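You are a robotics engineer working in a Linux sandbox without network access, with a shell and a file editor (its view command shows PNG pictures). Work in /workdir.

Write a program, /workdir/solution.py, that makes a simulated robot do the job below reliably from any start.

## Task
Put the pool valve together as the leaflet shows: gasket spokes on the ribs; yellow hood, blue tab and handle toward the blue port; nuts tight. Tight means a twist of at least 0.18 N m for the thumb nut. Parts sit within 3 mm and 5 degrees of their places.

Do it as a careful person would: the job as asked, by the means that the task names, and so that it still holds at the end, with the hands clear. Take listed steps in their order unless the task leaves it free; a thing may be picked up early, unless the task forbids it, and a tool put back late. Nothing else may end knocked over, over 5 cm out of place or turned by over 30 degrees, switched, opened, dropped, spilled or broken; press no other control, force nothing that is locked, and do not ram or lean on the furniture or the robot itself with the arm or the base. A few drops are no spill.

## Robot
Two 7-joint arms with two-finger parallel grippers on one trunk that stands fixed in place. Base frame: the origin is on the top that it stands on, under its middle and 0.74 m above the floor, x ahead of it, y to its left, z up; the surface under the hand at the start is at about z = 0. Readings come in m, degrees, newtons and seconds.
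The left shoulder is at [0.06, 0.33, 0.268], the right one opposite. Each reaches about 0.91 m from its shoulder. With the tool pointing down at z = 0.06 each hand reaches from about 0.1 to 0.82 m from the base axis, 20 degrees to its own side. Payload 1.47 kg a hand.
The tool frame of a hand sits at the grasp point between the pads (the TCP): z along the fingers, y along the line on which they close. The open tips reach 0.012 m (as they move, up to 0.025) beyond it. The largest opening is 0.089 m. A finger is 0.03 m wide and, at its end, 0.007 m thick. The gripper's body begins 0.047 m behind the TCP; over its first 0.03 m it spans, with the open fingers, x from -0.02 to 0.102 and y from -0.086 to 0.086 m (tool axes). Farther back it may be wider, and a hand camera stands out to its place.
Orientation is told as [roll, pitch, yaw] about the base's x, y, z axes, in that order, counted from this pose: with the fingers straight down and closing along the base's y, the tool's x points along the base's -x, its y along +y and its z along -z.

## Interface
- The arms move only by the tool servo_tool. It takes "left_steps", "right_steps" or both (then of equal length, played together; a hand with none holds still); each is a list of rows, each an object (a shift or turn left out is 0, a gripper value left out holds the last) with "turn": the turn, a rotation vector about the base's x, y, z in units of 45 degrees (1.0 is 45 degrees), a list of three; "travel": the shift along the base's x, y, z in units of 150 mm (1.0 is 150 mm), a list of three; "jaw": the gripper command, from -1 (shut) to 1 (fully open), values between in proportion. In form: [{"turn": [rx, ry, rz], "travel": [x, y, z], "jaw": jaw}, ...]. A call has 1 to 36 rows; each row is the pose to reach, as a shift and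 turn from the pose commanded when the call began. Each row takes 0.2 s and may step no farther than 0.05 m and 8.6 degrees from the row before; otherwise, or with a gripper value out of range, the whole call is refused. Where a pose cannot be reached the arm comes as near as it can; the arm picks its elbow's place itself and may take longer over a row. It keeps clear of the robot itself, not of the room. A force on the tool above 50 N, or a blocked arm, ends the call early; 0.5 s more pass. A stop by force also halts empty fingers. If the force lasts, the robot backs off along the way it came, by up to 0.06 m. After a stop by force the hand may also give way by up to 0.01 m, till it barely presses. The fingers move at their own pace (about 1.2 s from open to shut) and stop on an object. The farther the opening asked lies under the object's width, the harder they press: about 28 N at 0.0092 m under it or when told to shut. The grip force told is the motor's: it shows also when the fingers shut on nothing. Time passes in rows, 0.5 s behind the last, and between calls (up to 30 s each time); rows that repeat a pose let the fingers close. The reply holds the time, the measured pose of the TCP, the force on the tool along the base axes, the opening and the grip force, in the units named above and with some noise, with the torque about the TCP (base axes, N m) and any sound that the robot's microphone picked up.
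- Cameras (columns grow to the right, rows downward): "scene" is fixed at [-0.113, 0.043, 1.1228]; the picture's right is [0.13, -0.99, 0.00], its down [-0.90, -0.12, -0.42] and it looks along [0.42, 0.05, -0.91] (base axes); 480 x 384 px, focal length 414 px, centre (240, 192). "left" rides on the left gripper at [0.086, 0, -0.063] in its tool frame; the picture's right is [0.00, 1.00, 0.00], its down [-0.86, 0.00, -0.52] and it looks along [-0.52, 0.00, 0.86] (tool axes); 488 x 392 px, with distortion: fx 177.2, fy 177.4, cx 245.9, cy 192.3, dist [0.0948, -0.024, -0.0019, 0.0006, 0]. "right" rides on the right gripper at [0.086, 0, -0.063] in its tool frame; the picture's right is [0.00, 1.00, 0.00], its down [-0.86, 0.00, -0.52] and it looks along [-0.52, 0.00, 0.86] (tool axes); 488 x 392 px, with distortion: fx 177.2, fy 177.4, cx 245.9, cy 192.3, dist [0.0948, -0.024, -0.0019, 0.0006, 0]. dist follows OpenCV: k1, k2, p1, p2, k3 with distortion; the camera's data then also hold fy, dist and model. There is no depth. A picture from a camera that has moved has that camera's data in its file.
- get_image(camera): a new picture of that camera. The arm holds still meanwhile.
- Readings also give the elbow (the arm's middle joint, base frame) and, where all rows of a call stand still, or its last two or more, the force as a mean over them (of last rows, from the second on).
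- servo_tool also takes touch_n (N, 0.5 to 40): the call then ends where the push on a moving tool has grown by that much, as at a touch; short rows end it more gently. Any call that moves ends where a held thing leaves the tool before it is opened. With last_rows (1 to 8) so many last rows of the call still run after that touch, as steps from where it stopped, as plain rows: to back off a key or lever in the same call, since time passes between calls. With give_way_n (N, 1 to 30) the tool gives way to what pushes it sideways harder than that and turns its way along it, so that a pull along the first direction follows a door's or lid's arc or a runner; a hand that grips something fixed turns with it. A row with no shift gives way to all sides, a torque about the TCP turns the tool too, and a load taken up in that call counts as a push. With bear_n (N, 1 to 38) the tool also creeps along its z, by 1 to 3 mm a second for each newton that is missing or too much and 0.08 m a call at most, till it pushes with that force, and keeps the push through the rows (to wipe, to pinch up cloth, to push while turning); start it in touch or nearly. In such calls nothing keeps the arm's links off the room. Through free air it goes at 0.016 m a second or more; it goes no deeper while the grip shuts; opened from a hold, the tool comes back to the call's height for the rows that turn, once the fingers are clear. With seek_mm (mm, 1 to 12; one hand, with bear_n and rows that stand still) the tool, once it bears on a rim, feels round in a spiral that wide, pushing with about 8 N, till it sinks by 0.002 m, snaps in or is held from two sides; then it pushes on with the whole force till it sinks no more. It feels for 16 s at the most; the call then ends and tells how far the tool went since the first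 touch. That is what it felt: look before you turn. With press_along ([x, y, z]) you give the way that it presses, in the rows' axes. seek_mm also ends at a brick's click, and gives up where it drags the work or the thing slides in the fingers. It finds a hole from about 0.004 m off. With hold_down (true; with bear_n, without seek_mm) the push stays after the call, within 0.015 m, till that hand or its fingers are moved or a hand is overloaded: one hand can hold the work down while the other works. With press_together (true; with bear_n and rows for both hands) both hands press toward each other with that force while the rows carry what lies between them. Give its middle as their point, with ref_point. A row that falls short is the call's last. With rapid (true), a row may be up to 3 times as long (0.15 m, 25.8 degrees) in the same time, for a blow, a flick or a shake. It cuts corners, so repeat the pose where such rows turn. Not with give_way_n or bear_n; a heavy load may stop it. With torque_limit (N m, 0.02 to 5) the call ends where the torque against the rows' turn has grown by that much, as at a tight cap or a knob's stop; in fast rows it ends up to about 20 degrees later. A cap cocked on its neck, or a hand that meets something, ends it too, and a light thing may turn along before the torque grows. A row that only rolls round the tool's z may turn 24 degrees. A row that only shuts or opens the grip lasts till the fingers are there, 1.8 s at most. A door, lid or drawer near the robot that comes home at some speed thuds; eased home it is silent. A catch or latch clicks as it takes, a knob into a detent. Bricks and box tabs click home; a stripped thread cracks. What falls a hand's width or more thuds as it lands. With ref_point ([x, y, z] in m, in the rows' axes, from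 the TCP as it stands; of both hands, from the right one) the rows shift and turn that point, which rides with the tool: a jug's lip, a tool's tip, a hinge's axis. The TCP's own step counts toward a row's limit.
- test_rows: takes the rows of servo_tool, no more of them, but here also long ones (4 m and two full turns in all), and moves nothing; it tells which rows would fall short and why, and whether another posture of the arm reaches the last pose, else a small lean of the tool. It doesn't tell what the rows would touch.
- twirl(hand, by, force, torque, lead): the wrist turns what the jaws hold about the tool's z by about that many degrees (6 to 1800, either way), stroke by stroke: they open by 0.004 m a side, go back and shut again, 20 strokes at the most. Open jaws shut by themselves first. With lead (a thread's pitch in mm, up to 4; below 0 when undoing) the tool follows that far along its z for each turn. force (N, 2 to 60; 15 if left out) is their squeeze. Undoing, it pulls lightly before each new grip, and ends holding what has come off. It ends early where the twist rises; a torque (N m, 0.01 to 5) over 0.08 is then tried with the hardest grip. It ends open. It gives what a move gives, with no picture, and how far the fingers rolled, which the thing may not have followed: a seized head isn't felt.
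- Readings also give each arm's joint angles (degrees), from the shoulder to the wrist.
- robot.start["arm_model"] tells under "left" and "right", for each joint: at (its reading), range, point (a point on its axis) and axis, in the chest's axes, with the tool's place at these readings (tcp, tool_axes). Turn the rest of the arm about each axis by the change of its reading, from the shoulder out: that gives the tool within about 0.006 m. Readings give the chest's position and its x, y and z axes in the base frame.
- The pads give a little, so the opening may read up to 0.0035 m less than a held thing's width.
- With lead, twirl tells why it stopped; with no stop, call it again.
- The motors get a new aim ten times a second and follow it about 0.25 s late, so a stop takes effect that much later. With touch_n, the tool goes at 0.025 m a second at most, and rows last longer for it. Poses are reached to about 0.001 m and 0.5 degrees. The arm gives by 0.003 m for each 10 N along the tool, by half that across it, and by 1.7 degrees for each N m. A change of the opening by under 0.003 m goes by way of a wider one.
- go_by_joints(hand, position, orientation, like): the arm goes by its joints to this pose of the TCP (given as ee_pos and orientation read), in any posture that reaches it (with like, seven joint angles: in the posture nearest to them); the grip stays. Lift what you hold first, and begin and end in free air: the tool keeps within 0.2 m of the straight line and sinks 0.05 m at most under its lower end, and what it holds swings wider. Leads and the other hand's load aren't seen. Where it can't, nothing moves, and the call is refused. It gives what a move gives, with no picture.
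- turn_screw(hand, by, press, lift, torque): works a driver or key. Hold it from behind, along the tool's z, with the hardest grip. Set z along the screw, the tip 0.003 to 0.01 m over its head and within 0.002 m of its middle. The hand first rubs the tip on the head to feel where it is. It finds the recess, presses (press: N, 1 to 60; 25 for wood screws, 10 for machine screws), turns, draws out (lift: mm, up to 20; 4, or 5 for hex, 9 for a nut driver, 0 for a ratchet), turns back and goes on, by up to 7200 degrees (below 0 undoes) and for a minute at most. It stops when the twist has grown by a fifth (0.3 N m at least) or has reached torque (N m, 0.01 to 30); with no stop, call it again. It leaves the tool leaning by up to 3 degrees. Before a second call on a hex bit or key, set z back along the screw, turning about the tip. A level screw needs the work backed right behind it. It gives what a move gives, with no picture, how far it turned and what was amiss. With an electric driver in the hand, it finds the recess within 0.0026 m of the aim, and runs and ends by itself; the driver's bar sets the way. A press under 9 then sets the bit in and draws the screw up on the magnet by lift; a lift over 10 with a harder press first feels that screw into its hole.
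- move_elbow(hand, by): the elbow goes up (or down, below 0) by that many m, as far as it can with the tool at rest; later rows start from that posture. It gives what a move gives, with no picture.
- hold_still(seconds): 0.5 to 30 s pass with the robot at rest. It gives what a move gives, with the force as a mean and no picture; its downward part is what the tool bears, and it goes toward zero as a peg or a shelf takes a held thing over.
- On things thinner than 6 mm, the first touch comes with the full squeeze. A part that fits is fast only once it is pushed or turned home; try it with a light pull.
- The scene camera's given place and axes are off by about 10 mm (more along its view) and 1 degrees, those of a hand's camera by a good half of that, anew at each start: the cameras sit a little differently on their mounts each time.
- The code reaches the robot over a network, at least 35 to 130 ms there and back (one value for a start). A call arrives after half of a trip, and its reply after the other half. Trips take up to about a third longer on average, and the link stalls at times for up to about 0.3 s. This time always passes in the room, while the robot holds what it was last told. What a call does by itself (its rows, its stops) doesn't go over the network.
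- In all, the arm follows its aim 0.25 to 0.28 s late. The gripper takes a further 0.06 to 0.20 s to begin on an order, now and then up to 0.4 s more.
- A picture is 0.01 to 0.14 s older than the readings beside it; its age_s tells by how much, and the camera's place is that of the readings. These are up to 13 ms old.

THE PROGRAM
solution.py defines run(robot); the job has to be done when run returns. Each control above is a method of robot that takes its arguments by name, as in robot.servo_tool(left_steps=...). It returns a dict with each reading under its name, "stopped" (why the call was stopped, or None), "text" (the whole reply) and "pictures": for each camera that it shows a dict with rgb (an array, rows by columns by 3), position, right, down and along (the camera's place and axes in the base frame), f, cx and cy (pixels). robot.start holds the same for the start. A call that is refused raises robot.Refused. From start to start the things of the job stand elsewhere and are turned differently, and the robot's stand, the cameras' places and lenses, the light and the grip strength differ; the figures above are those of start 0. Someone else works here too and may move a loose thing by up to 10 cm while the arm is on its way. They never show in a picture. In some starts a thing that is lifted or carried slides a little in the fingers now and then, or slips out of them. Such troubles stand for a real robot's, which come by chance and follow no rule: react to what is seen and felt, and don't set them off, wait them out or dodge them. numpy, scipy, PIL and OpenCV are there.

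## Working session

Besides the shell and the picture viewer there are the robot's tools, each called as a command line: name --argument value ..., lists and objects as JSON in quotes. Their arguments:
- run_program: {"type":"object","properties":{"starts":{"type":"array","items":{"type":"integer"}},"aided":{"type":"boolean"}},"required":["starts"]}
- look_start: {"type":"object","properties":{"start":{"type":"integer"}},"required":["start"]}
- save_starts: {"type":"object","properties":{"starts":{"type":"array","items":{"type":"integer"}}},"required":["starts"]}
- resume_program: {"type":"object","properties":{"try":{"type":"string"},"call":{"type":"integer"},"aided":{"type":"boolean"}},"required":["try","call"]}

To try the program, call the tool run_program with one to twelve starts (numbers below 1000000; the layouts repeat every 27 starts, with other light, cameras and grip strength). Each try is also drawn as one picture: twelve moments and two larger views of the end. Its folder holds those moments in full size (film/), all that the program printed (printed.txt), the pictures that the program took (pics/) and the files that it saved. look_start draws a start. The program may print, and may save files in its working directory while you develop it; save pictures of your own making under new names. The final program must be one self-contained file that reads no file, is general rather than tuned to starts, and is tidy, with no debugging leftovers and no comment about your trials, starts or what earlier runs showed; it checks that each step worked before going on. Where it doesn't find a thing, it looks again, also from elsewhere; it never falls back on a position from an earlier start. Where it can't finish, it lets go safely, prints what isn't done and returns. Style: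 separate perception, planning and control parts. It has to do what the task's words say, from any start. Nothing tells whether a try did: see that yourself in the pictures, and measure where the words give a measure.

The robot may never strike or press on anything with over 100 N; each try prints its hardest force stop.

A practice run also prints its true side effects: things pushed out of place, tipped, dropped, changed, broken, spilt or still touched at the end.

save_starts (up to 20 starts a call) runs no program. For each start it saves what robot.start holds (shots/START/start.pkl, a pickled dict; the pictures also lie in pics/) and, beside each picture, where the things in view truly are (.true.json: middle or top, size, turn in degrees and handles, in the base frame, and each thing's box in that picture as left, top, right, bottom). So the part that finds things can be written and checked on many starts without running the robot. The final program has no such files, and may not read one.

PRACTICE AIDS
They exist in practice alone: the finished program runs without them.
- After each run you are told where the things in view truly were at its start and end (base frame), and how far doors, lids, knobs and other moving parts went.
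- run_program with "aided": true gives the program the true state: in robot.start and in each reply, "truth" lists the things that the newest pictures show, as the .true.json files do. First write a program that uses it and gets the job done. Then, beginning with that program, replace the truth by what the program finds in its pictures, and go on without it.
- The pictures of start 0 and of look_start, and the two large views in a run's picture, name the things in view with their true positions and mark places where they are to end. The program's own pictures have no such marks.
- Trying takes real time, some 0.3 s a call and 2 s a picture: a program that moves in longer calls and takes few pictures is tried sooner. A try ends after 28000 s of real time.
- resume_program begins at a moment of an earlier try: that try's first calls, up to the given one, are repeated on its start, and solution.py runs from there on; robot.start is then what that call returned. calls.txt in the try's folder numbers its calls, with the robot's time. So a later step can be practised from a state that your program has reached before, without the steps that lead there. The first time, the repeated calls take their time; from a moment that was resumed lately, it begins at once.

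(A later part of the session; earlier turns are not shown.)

```bash
cd /workdir && wc -l src/*.py && cat src/j_job.py
```

```text
   220 src/a_geometry.py
   126 src/b_models.py
   210 src/c_view.py
   237 src/d_search.py
   143 src/e_scene.py
   207 src/f_reach.py
   336 src/g_plan.py
   134 src/h_arm.py
   226 src/i_workplace.py
   331 src/j_job.py
  2170 total

# ======================================================================================
# Control: the job
# ======================================================================================

NUT_TWISTS = (0.31, 0.23)
ROUND_NUT, ON_NUT = 0.033, 0.0215
HEADROOM = 0.025
VALVE_TOP = 0.155
MOST_TURNS = 30


class Fitter:
    """Takes the parts one by one and fits them to the valve.

    It is `shaken` after a setback, and the valve is `jolted` after an insertion that did not succeed.
    """

    def __init__(self, robot):
        self.robot, self.place = robot, Workplace(robot)
        self.scene, self.arms, self.seats = self.place.scene, self.place.arms, []
        self.shaken = self.jolted = self.squared = False

    def grasp(self, arm, thing, grip):
        """Brings the fingers in from over a grip, and shuts them."""
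        goal, thing.views = thing.pose @ grip.tool, []
        if arm.tool.apart(drawn_back(goal, HOVER))[0] > 0.025:
            raise Setback(f"the {thing.kind.name} is not in front of the fingers")
        arm.aim_fingers(grip.opening)
        arm.move(drawn_back(goal, HOVER - 0.01), speed=0.01)
        if arm.move(drawn_back(goal, 0.012), touch_n=4):
            arm.settle(drawn_back(goal, 0.012))
            arm.move(goal, touch_n=4)
        note("  at grip", (arm.tool.p - goal.p) * 1e3, arm.stopped)
        if arm.tool.apart(goal)[0] > grip.spare or not arm.clasp(thing, grip):
            thing.misses.append(goal)
            arm.set_fingers(max(grip.opening, arm.gap + 0.004))
            arm.move(drawn_back(arm.tool, HOVER), speed=0.08)
            raise Setback(f"the fingers missed the {thing.kind.name}")

    def parts_for(self, seat):
        name = seat.kind.name
        if not self.scene.loose(name):
            self.place.find(name)
        return sorted(self.scene.loose(name), key=lambda thing: np.linalg.norm(thing.middle - seat.pose.p))

    def fetch(self, parts, seat):
        """Takes up the first of the parts for a seat that a hand can get at, or first what lies on top of it."""
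        for part in parts:
            thing = (self.scene.riders(part) + [part])[0]
            routes = self.place.routes(thing, seat if thing is part else None)
            pick = routes.best_pick({arm: np.linalg.norm(thing.middle - arm.tool.p) / 2 for arm in self.arms})
            if pick:
                break
        else:
            thing.astray = True
            raise Setback(f"there is no way to take the {thing.kind.name} as it seems to lie")
        arm, grip = pick
        ready = self.place.close_in(arm, thing, grip)
        if thing is part and seat.fits(part.pose):
            self.confirm(arm, part, seat)
        elif ready:
            self.grasp(arm, thing, grip)

    def lift(self, arm, seat):
        """Takes the held thing clear of what it lay on, or back out of its seat."""
        thing = arm.held
        if seat and seat.engages(thing.pose):
            out = ((seat.goals[0].p + seat.back - thing.pose.p) @ seat.way) * seat.way
            arm.move(arm.tool.shifted(out), touch_n=15)
        clear = (VALVE_TOP if self.scene.over_valve(thing.middle) else RESTS_TOP) + HEADROOM
        rise = clear - thing.corners[:, 2].min()
        if rise > 0.005:
            arm.move(arm.tool.shifted(Z * min(0.01, rise / 2)), arm.tool.shifted(rise * Z), speed=0.08)

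    def withdraw(self, arm, height):
        arm.move(arm.tool.shifted(Z * max(0.03, height - arm.tool.p[2])), speed=0.1)

    def hand_over(self, giver, leg):
        thing, taker = giver.held, self.place.other(giver)
        self.place.travel(giver, leg.goal @ giver.grip.tool)
        self.place.regard(giver)
        taker.aim_fingers(FULL_GAP)
        self.place.travel(taker, drawn_back(thing.pose @ leg.taken.tool, HOVER), alone=False)
        self.place.regard(giver, taker)
        self.grasp(taker, thing, leg.taken)
        giver.let_go()
        giver.move(drawn_back(giver.tool, HOVER), speed=0.1)

    def set_down(self, arm, goal):
        self.place.travel(arm, goal.shifted((RESTS_TOP + HEADROOM) * Z) @ arm.grip.tool)
        self.place.regard(arm)
        arm.move(goal @ arm.grip.tool, touch_n=4)
        thing = arm.held
        arm.let_go()
        thing.pose, thing.doubts = thing.kind.canonical(thing.pose), min(thing.doubts, 1)
        self.withdraw(arm, 0.12)

    def line_up(self, arm, seat, goal):
        """Brings the held part to the start of its way in."""
        start = goal.shifted(seat.back)
        self.place.travel(arm, start.shifted(HEADROOM * Z) @ arm.grip.tool)
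        if self.place.regard(arm, way=seat.way) < 0.27 and not arm.held.doubts:
            arm.held.doubts = 2
            raise Setback(f"the {seat.kind.name} is not held as planned")
        arm.move(start @ arm.grip.tool, speed=0.05)
        arm.settle(start @ arm.grip.tool, seat.way)

    def insert(self, arm, seat, goal):
        """Pushes the held part home; where it catches, looks whether it slid and feels for the way."""
        along = seat.way.tolist()

        def left():
            note("  insert", (arm.held.pose.p - goal.p) * 1e3, turn_between(goal.R, arm.held.pose.R), arm.force, arm.stopped)
            return (goal.p - arm.held.pose.p) @ seat.way

        def look():
            self.place.regard(arm, way=seat.way)

        def seek():
            arm.play([arm.tool], bear_n=8, seek_mm=4, press_along=along)

        def twist():
            widest = 90 * MM / seat.kind.shape.radius * 2
            turns = widest * np.sin(np.linspace(0, 2 * np.pi, 25))
            arm.play([arm.tool.turned(rotation(seat.way, turn), arm.held.pose.p) for turn in turns], bear_n=5, press_along=along)

        def start_over(higher):
            start = goal.shifted(seat.back + higher * MM * Z) @ arm.grip.tool
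            arm.move(arm.tool.shifted(((start.p - arm.tool.p) @ seat.way) * seat.way), start, speed=0.03)
            arm.settle(start, seat.way)

        remedies = [look, seek, twist, seek] if seat.kind.period == 360 else [look, seek]
        if seat.kind.name == "pin":
            remedies = [partial(start_over, higher) for higher in (2, -2, 4, -4, 6)]
        for remedy in [None] + remedies:
            if remedy:
                remedy()
            if left() >= 2.5 * MM:
                arm.move(arm.tool.shifted(seat.way * (left() + 0.002)), speed=left() / 4, touch_n=6 if remedy else 3)
            if left() < 2.5 * MM:
                return
        arm.held.doubts += 1
        raise Setback(f"the {seat.kind.name} did not go in")

    def push_home(self, arm, seat):
        """Pushes the pin up to its head with the side of the shut fingers."""
        pad, level = 0.0148, np.sign(arm.tool.R[:, 0] @ seat.way) * seat.way
        flush = Pose(seat.pose((0, 0, PIN.corners[:, 2].min() - pad)) + (tip_reach(0) - 0.005) * Z, np.c_[level, np.cross(-Z, level), -Z])
        arm.set_fingers(0.032)
        arm.move(arm.tool.shifted(-0.025 * seat.way), speed=0.05)
        arm.move(flush.shifted(-0.012 * seat.way), speed=0.05)
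        arm.set_fingers(0.0)
        arm.move(flush.shifted(0.003 * seat.way), touch_n=4)
        note("  pushed", (arm.tool.p - flush.p) * 1e3, arm.force, arm.gap, arm.stopped)
        arm.move(arm.tool.shifted(-0.008 * seat.way), speed=0.05)

    def straddle(self, arm, thing, tool, gap):
        """Lowers the parted fingers round a thing on the valve."""
        arm.aim_fingers(gap)
        self.place.travel(arm, tool.shifted(0.04 * Z))
        if not arm.move(tool, touch_n=4):
            thing.astray = not thing.placed
            raise Setback(f"the fingers met something beside the {thing.kind.name}")
        arm.settle(tool)

    def square_up(self, rotor):
        """Pinches the flat of the rotor's stem, which undoes any turn that the parts slid over it have given it."""
        grips = on_stem_flat()
        _, arm, grip = min(((cost + np.linalg.norm(rotor.middle - arm.tool.p), arm, grip) for arm in self.arms
                            for cost, grip in zip(self.place.planner(arm, rotor).pick_costs(rotor, grips), grips)), key=by_score)
        self.straddle(arm, rotor, rotor.pose @ grip.tool, grip.opening)
        arm.set_fingers(0.0)
        note("  squared", arm.tool, arm.gap, arm.force, arm.torque)
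        self.squared = arm.gap < grip.width + 2 * MM
        arm.set_fingers(grip.opening)
        self.withdraw(arm, 0.195)

    def wrench(self, arm, stroke, twist):
        """Turns a nut on slowly with the hardest grip; True if the twist at the wrist rose that high."""
        arm.roll(stroke, min(stroke.progress(arm.tool), stroke.span - SHORTEST_STROKE), ROUND_NUT)
        arm.set_fingers(0.0)
        note("  gripped", arm.tool, arm.gap, arm.torque, arm.force)
        turns = [arm.tool.turned(rotation(Z, -turn)) for turn in np.linspace(0, SHORTEST_STROKE, 20)]
        arm.play(turns, torque_limit=float(max(twist - arm.torque[2], 0.1)))
        note("  wrench", twist, arm.tool, arm.gap, arm.torque, arm.force, arm.stopped)
        return "torque" in (arm.stopped or "")

    def tighten(self, nut, seat):
        """Runs a nut down its stud in long strokes with a light grip, and makes it tight; gives the arm that did it."""
        strokes = {arm: self.place.planner(arm, nut).best_stroke(seat, ROUND_NUT) for arm in self.arms}
        arm = min(self.arms, key=lambda arm: strokes[arm].cost + np.linalg.norm(nut.middle - arm.tool.p))
        stroke = strokes[arm]
        note("  strokes", arm.side, stroke.cost, stroke.start, stroke.span)
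        if np.isinf(stroke.cost):
            raise Unfinished("no hand can turn a nut on its stud")
        self.straddle(arm, nut, stroke.at(stroke.span / 2), 0.04)
        stroke = arm.trimmed(stroke)
        note("  trimmed", stroke.start, stroke.span)
        for turned in range(0, 4500, stroke.span):
            arm.roll(stroke, 0, ROUND_NUT)
            free = arm.roll(stroke, stroke.span, ON_NUT, torque_limit=0.1)
            note("  stroke", arm.tool, stroke.progress(arm.tool), arm.gap, arm.force, arm.joints.round())
            if arm.gap < ON_NUT + MM:
                nut.astray = True
                raise Setback("there is no nut on the stud")
            if (not free or turned > 2600) and any(self.wrench(arm, stroke, twist) for twist in NUT_TWISTS):
                nut.pose = seat.pose
                arm.set_fingers(0.04)
                self.withdraw(arm, 0.17)
                return arm
        nut.doubts = 2
        raise Setback("a nut did not become tight")

    def confirm(self, arm, part, seat):
        """Finishes a part that lies on its seat, and checks it there."""
        if seat.kind.name == "nut":
            arm = self.tighten(part, seat)
        if not self.place.inspect(arm, part, seat):
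            raise Setback(f"the {seat.kind.name} does not sit right")
        seat.part, part.placed, self.jolted = part, True, False
        for each in self.arms:
            each.shortfalls.clear()

    def carry_on(self, arm, seat):
        """Takes the held thing one leg further."""
        thing = arm.held
        own_seat = seat if thing.kind is seat.kind else None
        self.lift(arm, own_seat)
        leg = self.place.routes(thing, own_seat).next_leg(arm, arm.grip)
        if leg is None:
            raise Unfinished(f"the {thing.kind.name} cannot be brought to its place")
        if leg.taken:
            self.hand_over(arm, leg)
        elif not leg.seat:
            self.set_down(arm, leg.goal)
        else:
            self.line_up(arm, seat, leg.goal)
            self.jolted = True
            self.insert(arm, seat, leg.goal)
            if seat.kind.name == "spring":
                arm.settle(leg.goal.shifted(MM * Z) @ arm.grip.tool)
            arm.let_go()
            if seat.kind.name == "pin":
                self.push_home(arm, seat)
            self.withdraw(arm, 0.17 if seat.kind.name == "nut" else 0.195)
            thing.pose, thing.doubts = Pose(seat.pose.p, leg.goal.R), 0
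            self.confirm(arm, thing, seat)

    def recover(self):
        """After a setback: frees the empty hands, and looks for what has gone astray."""
        for arm in self.arms:
            if not arm.held and arm.tool.p[2] < 0.18:
                arm.set_fingers(min(arm.gap + 0.01, FULL_GAP))
                self.withdraw(arm, 0.2)
        for thing in [thing for thing in self.scene.things if thing.astray]:
            self.scene.forget(thing)
            self.place.find(thing.kind.name, [thing.middle])
        self.shaken = False

    def review(self, seat):
        """Checks that a failed insertion has left the part before it on its seat."""
        self.jolted = False
        views = self.place.look_over(seat.pose.p, 0.17)
        if views and not self.place.judge(views, seat.part, seat):
            seat.part.placed, seat.part = False, None

    def advance(self, seat):
        """Does the next thing toward filling a seat."""
        holder = next((arm for arm in self.arms if arm.held), None)
        before = self.seats[self.seats.index(seat) - 1]
        if self.shaken:
            self.recover()
        elif holder:
            self.carry_on(holder, seat)
        elif self.jolted and before.part and seat.kind.name in ("cover", "pin"):
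            self.review(before)
        elif seat.kind.name == "handle" and not self.squared and seat.turns < 4:
            self.square_up(self.seats[1].part)
        else:
            parts = self.parts_for(seat)
            if seat.kind.name == "nut" and seat.bears(parts[0]):
                self.confirm(None, parts[0], seat)
            else:
                self.fetch(parts, seat)

    def unfilled(self):
        return [seat for seat in self.seats if not seat.part]

    def assemble(self):
        self.place.survey()
        self.seats = seats_on(self.scene.one("body").pose)
        while self.unfilled():
            seat = self.unfilled()[0]
            seat.turns += 1
            if seat.turns > MOST_TURNS:
                raise Unfinished(f"too many setbacks with the {seat.kind.name}")
            try:
                self.advance(seat)
            except (Setback, self.robot.Refused) as setback:
                print(f"Setback: {setback}.")
                note("SETBACK", setback)
                self.shaken = True

    def leave(self):
        """Puts down what a hand still holds, and takes both hands clear."""
        for arm in self.arms:
            try:
                if arm.held:
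                    self.lift(arm, None)
                    leg = self.place.routes(arm.held, None).next_leg(arm, arm.grip)
                    if leg:
                        self.set_down(arm, leg.goal)
                    else:
                        arm.move(arm.tool.shifted(-Z * arm.held.corners[:, 2].min()), touch_n=4)
                        arm.let_go()
                if arm.tool.p[2] < 0.28:
                    self.withdraw(arm, 0.3)
            except (Setback, self.robot.Refused) as setback:
                print(f"Setback: {setback}.")


def run(robot):
    fitter = Fitter(robot)
    try:
        fitter.assemble()
        print("The valve is assembled.")
    except (Unfinished, Setback, robot.Refused) as reason:
        names = [seat.kind.name for seat in fitter.unfilled()] or ["any part"]
        print(f"Stopped: {reason}. Not fitted: {', '.join(names)}.")
    fitter.leave()
```

```bash
cd /workdir && cat src/i_workplace.py
```

```text
# ======================================================================================
# Control: both arms, and looking about
# ======================================================================================


class Unfinished(Exception):
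    """The job cannot go on."""


class Workplace:
    """Moves the arms among the things, and keeps the scene up to date."""

    def __init__(self, robot):
        self.robot = robot
        self.arms = [Arm(robot, side) for side in ("left", "right")]
        self.scene = Scene([arm.linkage.shoulder for arm in self.arms])

    def other(self, arm):
        return self.arms[arm is self.arms[0]]

    def station(self, arm, heading, radius=0.4, height=0.3):
        """A pose on a circle round the arm's base, looking back toward it; the upper arm stands nearly upright."""
        heading *= arm.outward
        return facing((*(arm.linkage.shoulder[:2] + polar(radius, heading)), height), heading + 180, 5)

    def parking(self, arm):
        """A pose so high that the other arm can work underneath."""
        return self.station(arm, 10, 0.34, 0.56)

    def obstacles(self, arm, *without):
        """What an arm has to keep clear of, apart from the other arm's moving links."""
        own, other = (upright(*each.linkage.shoulder[:2]) for each in (arm, self.other(arm)))
        return self.scene.solids(*without) + self.scene.walls + [(OWN_COLUMN, own), (OTHER_COLUMN, other)]

    def planner(self, arm, *without):
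        """A planner for one arm, with the other one parked."""
        other = self.other(arm)
        parked = self.parking(other)
        cloud = arm_cloud(other.linkage, other.linkage.solve([parked])[0][0], parked, FULL_GAP)
        return Planner(arm.linkage, self.obstacles(arm, *without) + [cloud], self.scene.table, arm.shortfalls)

    def routes(self, thing, seat):
        return Routes({arm: self.planner(arm, thing) for arm in self.arms}, thing, seat)

    def travel(self, arm, goal, alone=True):
        """Swings a hand to a pose in free air; if it is to work alone, the other arm parks first."""
        other = self.other(arm)
        if alone:
            self.park(other)
        obstacles = self.obstacles(arm, arm.held) + [arm_cloud(other.linkage, other.joints, other.tool, other.gap)]
        load = arm.grip.tool.inv(arm.held.kind.shape.corners) if arm.held else np.zeros((0, 3))
        gap = arm.gap if arm.held else max(arm.gap, (arm.jaw + 1) / 2 * FULL_GAP)
        way = way_between(arm.linkage, arm.tool, goal, gap, load, obstacles)
        if way is None or goal.tilt < 110 or hand_clearances([goal], gap, obstacles)[0] < 0:
            arm.shortfalls.append(goal)
            raise Setback(f"the {arm.side} arm has no clear way")
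        if arm.linkage.winding(arm.joints, arm.tool) > (2 if arm.held else 1):
            height = 0.3 if arm.held else 0.25
            if arm.move(raised(way[0], height)) and arm.go_by_joints(raised(way[-2], height)):
                way = way[-2:]
        arm.move(*way, speed=0.24)
        note("travel", arm.side, goal, np.round(arm.tool.apart(goal), 4), arm.joints.round(), arm.linkage.solve([goal])[0][0].round(), arm.stopped)
        shift, turn = arm.tool.apart(goal)
        if shift > 0.008 or turn > 4:
            arm.shortfalls.append(goal)
            raise Setback(f"the {arm.side} arm did not get to its pose")

    def park(self, arm):
        if arm.tool.apart(self.parking(arm))[0] > 0.03:
            self.travel(arm, self.parking(arm), alone=False)

    def look_from(self, arm, poses):
        """A list with the view from the easiest of some poses; empty if the arm gets to none."""
        pose = self.planner(arm).best_look(poses)
        if pose is None:
            return []
        arm.aim_fingers(FULL_GAP)
        try:
            self.travel(arm, pose)
        except Setback:
            return []
        return [arm.look()]

    def sweep(self):
        """Views of the whole table; each hand goes outward only as far as it has seen the table reach."""
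        views = []
        for arm in sorted(self.arms, key=lambda arm: arm.outward * arm.tool.p[1]):
            own = [View(self.robot.start["pictures"][arm.side], arm.camera, arm.tool, arm.gap)]
            for heading in (-30, 5, 40):
                station = self.station(arm, heading)
                if heading < 0 or self.scene.table.inside(station(CAMERA.p)) > 0.12:
                    with suppress(Setback):
                        self.travel(arm, station, alone=False)
                    own.append(arm.look())
                    arm.camera.find_mount(own)
                    arm.camera.learn_tint(own)
                    self.scene.table = Table(views + own, self.scene.solids())
            views += own
            with suppress(Setback):
                self.park(arm)
        self.scene.fence_in()
        return views

    def circle(self, arm, centre):
        """Near views of a place from four sides."""
        out = centre - arm.linkage.shoulder
        heading, views = np.degrees(np.arctan2(out[1], out[0])) + 180, []
        for turn, pitch in ((135, 0), (45, -15), (-45, 10), (-135, 25))[::int(arm.outward)]:
            views += self.look_from(arm, [aimed_at(centre, 0.19, heading + turn * share, tip)
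                                          for share in (1, 1.15) for tip in (pitch, 15, 30)])
        return views

    def look_over(self, place, distance):
        """Views of a place from two sides, by the nearer arm if it can get there."""
        for arm in sorted(self.arms, key=lambda arm: np.linalg.norm(place - arm.linkage.shoulder)):
            out = place - arm.linkage.shoulder
            heading, views = np.degrees(np.arctan2(out[1], out[0])) + 180, []
            for side in (-1, 1):
                views += self.look_from(arm, [aimed_at(place, distance, heading + side * turn, pitch)
                                              for pitch in (10, -10, 25) for turn in (60, 30, 100)])
            if views:
                return views
        return []

    def find(self, name, near=()):
        """Looks for a missing thing round the places `near`, then round the valve, all over the table and on the valve."""
        scene, kind, best = self.scene, KINDS[name], (FAINT, None)
        low, high = scene.table.span
        spread = [np.array([x, y, 0.0]) for x in (0.45, 0.2) for y in np.linspace(low + 0.2, high - 0.2, 5)]
        known = [*near, *(body.pose.p for body in scene.all("body"))]
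        spread.sort(key=lambda place: np.linalg.norm(place - known[0]) if known else 0)
        for place in known + spread + [body.middle for body in scene.all("body")]:
            views = self.look_over(np.array([*place[:2], 0.06 * scene.over_valve(place)]), 0.26)
            rating, pose = max(scene.sightings(views, kind, place), key=by_score, default=(0, None))
            note("find", name, place, rating, pose)
            if rating > 0.7 * FAINT:
                thing = Thing(kind, pose)
                closer = self.look_over(thing.middle, 0.16 + kind.shape.radius / 2) if rating < kind.sure else []
                if closer:
                    rating = scene.track(thing, *closer) * scene.trust(kind, thing.pose)
                best = max(best, (rating, thing), key=by_score)
            if best[0] > 0.8 * kind.sure:
                break
        if best[1] is None:
            raise Unfinished(f"the {name} is nowhere to be seen")
        scene.things.append(best[1])

    def survey(self):
        """Finds the valve body, sets the cameras right by it, and finds the parts."""
        scene, views = self.scene, self.sweep()
        scene.take_stock(views, ("leaflet", "body"))
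        for name in scene.missing(("leaflet", "body")):
            self.find(name)
        scene.refit_leaflet(views)
        centre = scene.one("body").pose((0, 0, 0.07))
        close = [view for arm in self.arms[::-1] for view in self.circle(arm, centre)]
        note("calibrated", scene.calibrate(close), scene.one("body").pose)
        views += close
        scene.refit_leaflet(views)
        scene.table = Table(views, scene.solids())
        scene.take_stock(views)

    def close_in(self, arm, thing, grip):
        """Looks at a thing from beside and from over its grip; False if it turns out to lie otherwise than supposed."""
        over = drawn_back(thing.pose @ grip.tool, HOVER)
        j7 = arm.linkage.solve([over])[0][0, 6]
        views = self.look_from(arm, [over @ upright(0, 0, -0.01, -turn * np.sign(j7 + 1e-6))
                                     for turn in (80, 55, -80, -55) if abs(abs(j7) - turn) < 165])
        if hand_clearances([over], FULL_GAP, self.obstacles(arm))[0] > 0.004:
            arm.aim_fingers(FULL_GAP)
        else:
            arm.set_fingers(grip.opening)
        self.travel(arm, over)
        if self.scene.track(thing, *views, arm.look()) < FAINT:
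            thing.astray = True
            raise Setback(f"the {thing.kind.name} is not where it was seen")
        shift, turn = over.apart(drawn_back(thing.pose @ grip.tool, HOVER))
        return shift < 0.015 and turn < 10 and np.isfinite(self.planner(arm, thing).pick_costs(thing, [grip])[0])

    def regard(self, arm, *helpers, way=-Z):
        """Corrects by a look how the held thing sits in the fingers, where it may have slid or swung.

        One view tells a small thing's distance poorly, so its shift is taken to lie mostly along `way`.
        Gives the share of the edges that were found.
        """
        thing, across = arm.held, unit(np.cross(arm.tool.R[:, 1], way))
        axes = np.c_[across, arm.tool.R[:, 1], np.cross(across, arm.tool.R[:, 1])]
        finder = self.scene.finder([looker.look() for looker in (arm, *helpers)], thing)
        shape, pivot = thing.kind.shape, thing.pose(arm.grip.point)
        pose, support = fit(shape, thing.pose, finder.views, stiffness((0.5, 0.3, 2, 0.7, 2, 0.7), axes), finder.screens, THOROUGH)
        guesses = [thing.pose.shifted(-slide * MM * Z).turned(rotation(axes[:, 1], swing), pivot)
                   for slide, swing in ((0, 0), (5, 0), (10, 0), (2, -10), (2, 10))]
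        slid, firmer = max((fit(shape, guess, finder.views, stiffness((4, 0.3, 4, 1, 8, 1), axes), finder.screens, THOROUGH)
                            for guess in guesses), key=lambda result: result[1])
        note("  before", thing.kind.name, thing.pose, fit(shape, thing.pose, finder.views, stiffness((0.01,) * 6), finder.screens, (0.8,))[1])
        note("  regard", thing.kind.name, pose, support, (pose.p - thing.pose.p) @ axes * 1e3, turn_between(thing.pose.R, pose.R) @ axes)
        note("   loose", thing.kind.name, slid, firmer, (slid.p - thing.pose.p) @ axes * 1e3, turn_between(thing.pose.R, slid.R) @ axes)
        pose = slid if firmer > 1.2 * support else pose
        if shape.small and not helpers:
            sight = unit(pose(shape.middle) - finder.views[0].eye.p)
            weighted = (sight @ axes * (16, 16, 1)) @ axes.T
            pose = pose.shifted(sight * np.clip(weighted @ (pivot - pose(arm.grip.point)) / (weighted @ sight), -3 * MM, 3 * MM))
        note("   final", thing.kind.name, pose)
        thing.pose = pose
        arm.grip.tool = thing.pose.inv @ arm.tool
        return max(support, firmer)

    def judge(self, views, thing, seat, *limits):
        """Whether the views show a part on its seat; if not, notes where it seems to be."""
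        rating, pose = self.scene.finder(views, thing).sight(thing.kind, thing.pose, stiffness((2, 2, 3, 2, 2, 5)), THOROUGH)
        note("INSPECT", thing.kind.name, rating, pose, np.multiply(seat.miss(pose), (1e3, 1)), len(views))
        good = rating > FAINT and seat.fits(pose, *limits)
        if not good and len(views) > 1:
            thing.pose = thing.kind.canonical(pose)
        return good

    def inspect(self, arm, thing, seat):
        """Whether a part sits on its seat; where the first look leaves doubt, a second one decides."""
        arm.set_fingers(FULL_GAP)
        views = [arm.look()]
        if self.judge(views, thing, seat, 0.003, 2.5):
            return True
        views += self.look_from(arm, [facing((*seat.pose.p[:2], 0.2), arm.tool.yaw + 180 + turn)
                                      for turn in (90, -90, 60, -60, 130, -130)])
        return self.judge(views, thing, seat)
```

```bash
cd /workdir && cat src/g_plan.py
```

```text
# ======================================================================================
# Planning: how to hold each part, and where it goes
# ======================================================================================

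HOVER = 0.07
THREAD_LENGTH, THREAD_PITCH = 0.0065, 0.001
SHORTEST_STROKE = 56
STANCES = {"rotor": [rotation(X, 16)], "handle": [ON_SIDE, ON_SIDE.T, rotation(Y, -22)], "pin": [ON_SIDE],
           "nut": [FLAT, ON_SIDE], "spring": [FLAT, ON_SIDE]}
AROUND = [(np.array([*polar(1, turn), 0]), np.array([*polar(1, turn + 90), 0])) for turn in range(0, 180, 10)]


class Grip:
    """A way to hold a thing: the tool's pose in the thing's frame, and the width between the pads.

    It still holds if the fingers come to a stop up to `spare` short of that pose. A grip that is
    only planned asks for more `clearance` round the hand than one that has been taken.
    """

    def __init__(self, tool, point, width, opening, spare=0.0, cost=0.0, clearance=0.8 * MM):
        self.tool, self.point, self.width, self.opening = tool, point, width, opening
        self.spare, self.cost, self.clearance = spare, cost, clearance


def pinches(point, closing, down, width, play, depth, leans=(0,), rise=15.0, cost=0.0):
    """Grips round a point (mm), with the camera on either side and the tool leaning about the closing line.

    The pads' lowest corner passes the point by `depth`; at the point their edge lies at most `rise` higher.
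    """
    grips = []
    for y in (closing, -closing):
        for lean in leans:
            z = rotation(y, lean) @ down
            x, sine, cosine = np.cross(y, z), np.sin(np.radians(abs(lean))), np.cos(np.radians(lean))
            along = min(15.0, rise / max(sine, 1e-6))
            edge = np.add(point, (depth - along * sine) * down) + (15 - along) * np.sign(lean) * x
            place = edge * MM - tip_reach(width * MM) * z
            grips.append(Grip(Pose(place, np.c_[x, y, z]), np.multiply(point, MM), width * MM, (width + play) * MM,
                              max(2.5, 0.7 * min(depth, 8)) * MM, cost + abs(lean) / 30))
    return grips


def round_pinches(height, width, play, depth, leans, rise=15.0, cost=0.0):
    return [grip for _, closing in AROUND
            for grip in pinches((0, 0, height), closing, -Z, width, play, depth, leans, rise, cost)]


def slanted_pinches(height, width):
    """Grips that serve a short cylinder both when it stands and when it lies."""
    return [grip for out, closing in AROUND[::9] for side in (-1, 1) for end in (-1, 1)
            for grip in pinches((0, 0, height), closing, unit(side * out + end * Z), width, 14, 0.5, cost=2.0)]


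def lying_pinches(height, width, leans, endwise=False):
    """Grips across a short cylinder that lies, or on its two ends, for places too tight for a slanted hand."""
    return [grip for out, closing in AROUND[::9] for side in (-1, 1)
            for grip in pinches((0, 0, height), Z if endwise else closing, side * out, width, 12, 5, leans, cost=2.0)]


def on_stem_flat(leans=(0,)):
    return pinches((0, 0, 79), Y, -Z, 7.6, 24, 9, leans)


def over_cheeks(down):
    """Grips on the back of the pin's head, which lean so that the pads pass over the cheeks of its cradle."""
    grips = pinches((0, 0, -16), np.cross(Z, down), down, 16, 5, 6.3, (-18, 18))
    return [grip for grip in grips if grip.tool.R[2, 2] > 0]


@lru_cache(maxsize=None)
def grips_for(name, on_rest):
    """The grips for a kind of thing; `on_rest` tells that it lies on a wooden rest."""
    few, many = (0, -15, 15), (0, -15, 15, -28, 28)
    most = (*many, -7, 7, -40, 40)
    if name == "gasket":
        return [grip for turn in range(0, 360, 60) for grip in pinches(
            (*polar(30, turn), 4), np.array([*polar(1, turn + 90), 0]), -Z, 7.1, 7.5, 2.7, few)]
    if name == "rotor":
        return on_stem_flat(many) + round_pinches(50, 17.8, 20, 14, (0, -20, 20, -40, 40), cost=1.0)
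    if name == "washer":
        return round_pinches(3, 34, 12, 1.8, most, rise=1.8)
    if name == "spring":
        return round_pinches(12, 30, 16, 6, most, rise=5) + slanted_pinches(12, 30) + lying_pinches(12, 30, many)
    if name == "cover":
        return round_pinches(26, 52, 22, 13, many)
    if name == "nut":
        knob_down = [grip for _, closing in AROUND[::9] for grip in pinches((0, 0, 11.5), closing, Z, 25.2, 14, 4.3, (-45, 45), 4.3)]
        return (round_pinches(11.5, 25.2, 16, 7, most, rise=5) + slanted_pinches(11.5, 25.2) + knob_down
                + lying_pinches(11.5, 25.2, many) + lying_pinches(8.5, 17, many, endwise=True))
    if name == "handle":
        return [grip for x, cost in ((-4, 0), (32, 0.6)) for grip in pinches((x, 0, 12), Y, -Z, 25.2, 17, 8, many, cost=cost)] + [
            grip for x, z, width, cost in ((33, 12, 22.8, 0), (95, 17, 17.2, 0.6)) for side in (-Y, Y)
            for grip in pinches((x, 0, z), Z, side, width, 18, 8, many, cost=cost)] + [
            grip for side in (-Y, Y) for grip in pinches((63.7, 0, -17.5), X, side, 19.7, 14, 7, cost=2.5)]
    return [grip for down in (X, Y, -X, -Y) for grip in over_cheeks(down) + (
        [] if on_rest else pinches((0, 0, -16), np.cross(Z, down), down, 16, 12, 4.5))]


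class Seat:
    """Where a part belongs on the valve, and the way along which it gets there from `run` m before.

    The hand brings it to within `short` m of there, and something else does the rest.
    """

    def __init__(self, name, pose, run, way=-Z, short=0.0):
        self.kind, self.pose, self.way, self.back = KINDS[name], pose, way, -way * (run - short)
        self.part, self.turns = None, 0
        self.goals = [pose.shifted(-way * short) @ upright(0, 0, 0, turn) for turn in range(0, 360, self.kind.period or 15)]

    def miss(self, pose):
        """By how many m and degrees a part at this pose is off the seat; a small part's play counts less."""
        local = self.pose.inv @ pose
        twist = abs(wrap(local.yaw, self.kind.period)) if self.kind.period else 0.0
        if self.kind.shape.small:
            return np.linalg.norm(local.p * (0.6, 0.6, 1.2)), 0.6 * local.tilt
        return np.linalg.norm(local.p), np.hypot(local.tilt, twist)

    def fits(self, pose, most_shift=0.004, most_turn=4.0):
        shift, turn = self.miss(pose)
        return shift < most_shift and turn < most_turn

    def engages(self, pose):
        """Whether a part at this pose is somewhere on its way in."""
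        off = pose.p - self.goals[0].p
        return np.linalg.norm(np.cross(off, self.way)) < 0.008 and (self.back - off) @ self.way < 0

    def bears(self, nut):
        """Whether a nut stands on this stud; from above its two ends are hard to tell apart."""
        return np.linalg.norm((nut.middle - self.pose.p)[:2]) < 0.008 and abs(nut.pose.R[2, 2]) > 0.9 and nut.doubts < 2


def seats_on(body):
    """The leaflet's steps in their order; x of the body points to its blue port."""
    def at(height, place=(0, 0)):
        return body @ Pose(np.array([place[0], place[1], height]) * MM)

    return [Seat("gasket", at(50), 0.044), Seat("rotor", at(60), 0.036), Seat("washer", at(78.3), 0.079, short=0.002),
            Seat("spring", at(84.3), 0.073), Seat("cover", at(85), 0.071),
            *[Seat("nut", at(93, stud), 0.02, short=THREAD_LENGTH) for stud in STUDS], Seat("handle", at(127), 0.03),
            Seat("pin", at(139.4, (0, -12.2)) @ Pose(R=rotation(X, -90)), 0.038, way=body.R @ Y)]


class Stroke:
    """A sweep of the hand round a stud: from a pose, clockwise by `span` degrees."""

    def __init__(self, cost, start, span):
        self.cost, self.start, self.span = cost, start, span

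    def at(self, degrees):
        """The tool's pose so far along; it sinks with the thread."""
        return self.start.turned(rotation(Z, -degrees)).shifted(THREAD_PITCH * (self.span / 2 - degrees) / 360 * Z)

    def progress(self, tool):
        return wrap(self.start.yaw - tool.yaw - self.span / 2) + self.span / 2


class Planner:
    """Rates one arm's poses among the obstacles; a cost is infinite where something cannot be done.

    `shortfalls` lists the poses that the arm has failed to reach.
    """

    def __init__(self, linkage, obstacles, table, shortfalls):
        self.linkage, self.obstacles, self.table, self.shortfalls = linkage, obstacles, table, shortfalls

    def risks(self, tools):
        """Per tool pose a cost for being near the other arm's base, or like a pose that was not reached; twice rules it out."""
        p, R = stack(tools)
        from_base = carried(tools, np.array([-0.15 * Z, CAMERA.p]))[..., :2] - self.linkage.shoulder[:2] * (1, -1)
        cost = 2 * ramp(np.linalg.norm(from_base, axis=2) + (0, 0.04), 0.24, 0.16).max(1)
        failures = sum((ramp(np.linalg.norm(p - pose.p, axis=1), 0.1, 0.03) * ramp((R * pose.R).sum((1, 2)), 1.5, 2.9)
                        for pose in self.shortfalls), np.zeros(len(p)))
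        return np.where(failures < 1.8, cost + 3 * failures, np.inf)

    def costs(self, tools, gap, backs, least=0.8 * MM):
        """Per tool pose the cost of being there and of backing away from it by its vector."""
        tools, backs = np.array(tools), np.broadcast_to(backs, (len(tools), 3))
        line = [[tool.shifted(share * back) for tool, back in zip(tools, backs)] for share in (0, 0.2, 0.5, 1)]
        free = np.min([hand_clearances(poses, gap, self.obstacles) for poses in line], axis=0)
        lean = np.array([180 - tool.tilt for tool in tools])
        costs = np.where((free > least) & (hand_heights(tools, gap) > 0.5 * MM) & (lean < 65),
                         ramp(free, least + 0.007, least) + lean / 40, np.inf)
        fine = np.flatnonzero(np.isfinite(costs))
        if len(fine):
            ends = [poses[i] for poses in (line[0], line[-1]) for i in fine]
            costs[fine] += (strains(self.linkage, ends, self.obstacles) + self.risks(ends)).reshape(2, -1).max(0)
        return costs

    def pick_costs(self, thing, grips):
        costs = np.array([grip.cost for grip in grips])
        for opening in {grip.opening for grip in grips}:
            group = [i for i, grip in enumerate(grips) if grip.opening == opening]
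            tools = [thing.pose @ grips[i].tool for i in group]
            costs[group] += self.costs(tools, opening, [-HOVER * tool.R[:, 2] for tool in tools])
            points = carried(tools, hand_balls(round(opening, 3))[0])
            near_rest = ramp(self.table.from_rests(points), 0.012, 0.002) * (points[..., 2] < RESTS_TOP)
            costs[group] += near_rest.sum(1) / 8
            p, R = stack(tools)
            for miss in thing.misses:
                alike = ramp(np.abs(R[:, :, 1] @ miss.R[:, 1]), 0.75, 1) * ramp(R[:, :, 2] @ miss.R[:, 2], 0.9, 1)
                costs[group] += 1.5 * alike * ramp(np.linalg.norm(p - miss.p, axis=1), 0.025, 0.005)
        return costs

    def best_placing(self, grip, goals, back):
        """The cost and the best of the goals for a thing that is held with this grip."""
        costs = self.costs([goal @ grip.tool for goal in goals], grip.opening, back, grip.clearance)
        return costs.min(), goals[costs.argmin()]

    def best_stroke(self, seat, gap):
        """A long and easy stroke round a nut's stud; near an arm's base only a leaning hand has one."""
        strokes, spans = [], np.arange(SHORTEST_STROKE, 320, 8)
        for lean in (0, -10, 10, -20, 20):
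            tools = [facing(seat.pose((0, 0, (30 + abs(lean) / 10) * MM)), -turn, lean) for turn in range(0, 360, 8)]
            costs = self.costs(tools, gap, HOVER * Z) + 2 * self.risks(tools) + 2 * bool(lean)
            joints = self.linkage.solve(tools)[0]
            costs[(np.abs(joints[:, 6]) > 158) | (np.abs(joints - np.roll(joints, 1, 0)).max(1) > 25)] = np.inf
            for first, tool in enumerate(tools):
                totals = (np.cumsum(np.roll(costs, -first))[spans // 8] * 8 + 1000) / spans
                strokes.append(Stroke(totals.min(), tool, int(spans[totals.argmin()])))
        return cheapest(strokes)

    def free_spots(self, kind, near, count=3):
        """Places on the bare table where a thing may be set down, roomy ones near a point first."""
        spots = table_grid(WORK_AREA, 0.03).reshape(-1, 3)
        reach = np.linalg.norm((spots - self.linkage.shoulder)[:, :2], axis=1)
        spots = spots[(reach > 0.25) & (reach < 0.55) & (self.table.inside(spots) > 0.12) & (spots[:, 0] > 0.15)]
        room = np.minimum(self.table.from_clutter(spots), clearances(spots[:, None] + 0.005 * Z, 0.0, self.obstacles, 0.2))
        room -= kind.shape.radius
        order = np.argsort(np.linalg.norm(spots - near, axis=1) + ramp(room, 0.06, 0.0))
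        return spots[order][room[order] > 0.005][:count]

    def best_look(self, poses, gap=FULL_GAP):
        """The first of the poses that is easy to reach, else the easiest, else None."""
        costs = self.costs(poses, gap, 0.02 * Z, least=0.012) - [(180 - pose.tilt) / 40 for pose in poses]
        return poses[(np.maximum(costs, 0.6) + 0.01 * np.arange(len(poses))).argmin()] if np.isfinite(costs.min()) else None


def grips_agree(first, second):
    """Whether two hands can hold a thing at once with these grips, and each can come and go."""
    if not 70 < angle_between(first.tool.R[:, 2], second.tool.R[:, 2]) < 130:
        return False
    for staying, moving in ((first, second), (second, first)):
        centres, radii = hand_balls(round(staying.width + 0.006, 3))
        line = [drawn_back(moving.tool, by) for by in (0, 0.015, 0.04)]
        if hand_clearances(line, moving.opening, [(Cloud(centres, radii), staying.tool)]).min() < 0.005:
            return False
    return True


def best_meeting(giver, taker, given, taken, thing):
    """The cost and the pose of a thing at which two hands, leaning evenly, can both hold it."""
    level = Rotation.align_vectors([-Z], [unit(given.R[:, 2] + taken.R[:, 2])])[0].as_matrix()
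    across, apart = level @ (taken.R[:, 2] - given.R[:, 2]), giver.linkage.shoulder - taker.linkage.shoulder
    square_on = np.degrees(np.arctan2(apart[1], apart[0]) - np.arctan2(across[1], across[0]))
    poses = [Pose((x, y, z), rotation(Z, square_on + turn) @ level) for x in (0.3, 0.38, 0.46) for y in (-0.12, 0, 0.12)
             for z in (0.13, 0.21) for turn in (0, -25, 25)]
    costs = np.array([np.linalg.norm(pose.p - thing.middle) + 4 * pose.p[2] for pose in poses])
    for planner, holds in ((giver, given), (taker, taken)):
        tools = [pose @ holds for pose in poses]
        costs += planner.costs(tools, 0.045, [-HOVER * tool.R[:, 2] for tool in tools], least=0.025)
    costs[clearances(carried(poses, thing.kind.shape.corners), 0.0, giver.obstacles) < 0.02] = np.inf
    return costs.min(), poses[costs.argmin()]


class Leg:
    """Where a held thing goes next: onto its seat, into the other hand with the grip `taken`, or onto the table."""

    def __init__(self, cost, goal=None, seat=None, taken=None):
        self.cost, self.goal, self.seat, self.taken = cost, goal, seat, taken


def cheapest(legs):
    return min(legs, key=lambda leg: leg.cost, default=Leg(np.inf))


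class Routes:
    """The ways for a thing to go, best first: straight to its seat, through the other hand, or by the table.

    `planners` has a planner for each of the two hands. Without a seat the thing is only put aside,
    and one whose hold is in doubt goes by the table if it can.
    """

    def __init__(self, planners, thing, seat):
        self.planners, self.thing, self.seat = planners, thing, seat
        self.grips = grips_for(thing.kind.name, 0.013 < thing.middle[2] < RESTS_TOP)
        onward = [self.to_seat, self.to_other_hand] if seat else []
        aside = [partial(self.to_table, stance) for stance in STANCES.get(thing.kind.name, [FLAT])]
        self.ways = aside + onward if thing.doubts > 1 else onward + aside

    def to_seat(self, hand, grip):
        return Leg(*self.planners[hand].best_placing(grip, self.seat.goals, self.seat.back), seat=self.seat)

    def to_other_hand(self, hand, grip):
        other = next(other for other in self.planners if other is not hand)
        offers = sorted(((taken.cost + self.to_seat(other, taken).cost, taken) for taken in self.grips
                         if grips_agree(grip, taken)), key=by_score)
        legs = []
        for onward, taken in offers[:3]:
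            cost, meeting = best_meeting(self.planners[hand], self.planners[other], grip.tool, taken.tool, self.thing)
            legs.append(Leg(cost + onward, meeting, taken=taken))
        return cheapest(legs)

    def to_table(self, stance, hand, grip):
        kind, planner = self.thing.kind, self.planners[hand]
        spins = [stance @ rotation(Z, spin) for spin in range(0, 360, 360 if kind.period else 90)]
        spin = min(spins, key=lambda R: (R @ grip.tool.R)[2, 2])
        rests = [resting(kind.shape, rotation(Z, yaw) @ spin) for yaw in range(0, 360, 30)]
        goals = [rest.shifted(spot) for spot in planner.free_spots(kind, self.thing.middle) for rest in rests]
        if not goals:
            return Leg(np.inf)
        drop = max(0.0, MM - hand_heights([goals[0] @ grip.tool], grip.opening)[0])
        cost, goal = planner.best_placing(grip, [goal.shifted(drop * Z) for goal in goals], HOVER * Z)
        return Leg(cost + drop / 0.005 if drop < 0.008 else np.inf, goal)

    def next_leg(self, hand, grip):
        """The best leg for a thing that is in hand, or None."""
        legs = (way(hand, grip) for way in self.ways)
        return next((leg for leg in legs if np.isfinite(leg.cost)), None)

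    def best_pick(self, surcharges):
        """The hand and the grip with which the best way begins, or None."""
        picks = sorted(((cost + surcharges[hand], hand, grip) for hand, planner in self.planners.items()
                        for cost, grip in zip(planner.pick_costs(self.thing, self.grips), self.grips)
                        if np.isfinite(cost)), key=by_score)
        for way in self.ways:
            least, best = np.inf, None
            for cost, hand, grip in picks[:80]:
                if cost + 0.3 < least and (best is None or way != self.to_other_hand or cost < picks[0][0] + 0.7):
                    total = cost + way(hand, grip).cost
                    if total < least:
                        least, best = total, (hand, grip)
            if best:
                note("choose", self.thing.kind.name, self.thing.pose, getattr(way, "__name__", "table"), least, best[0].side, self.thing.pose @ best[1].tool)
                return best
        return None
```

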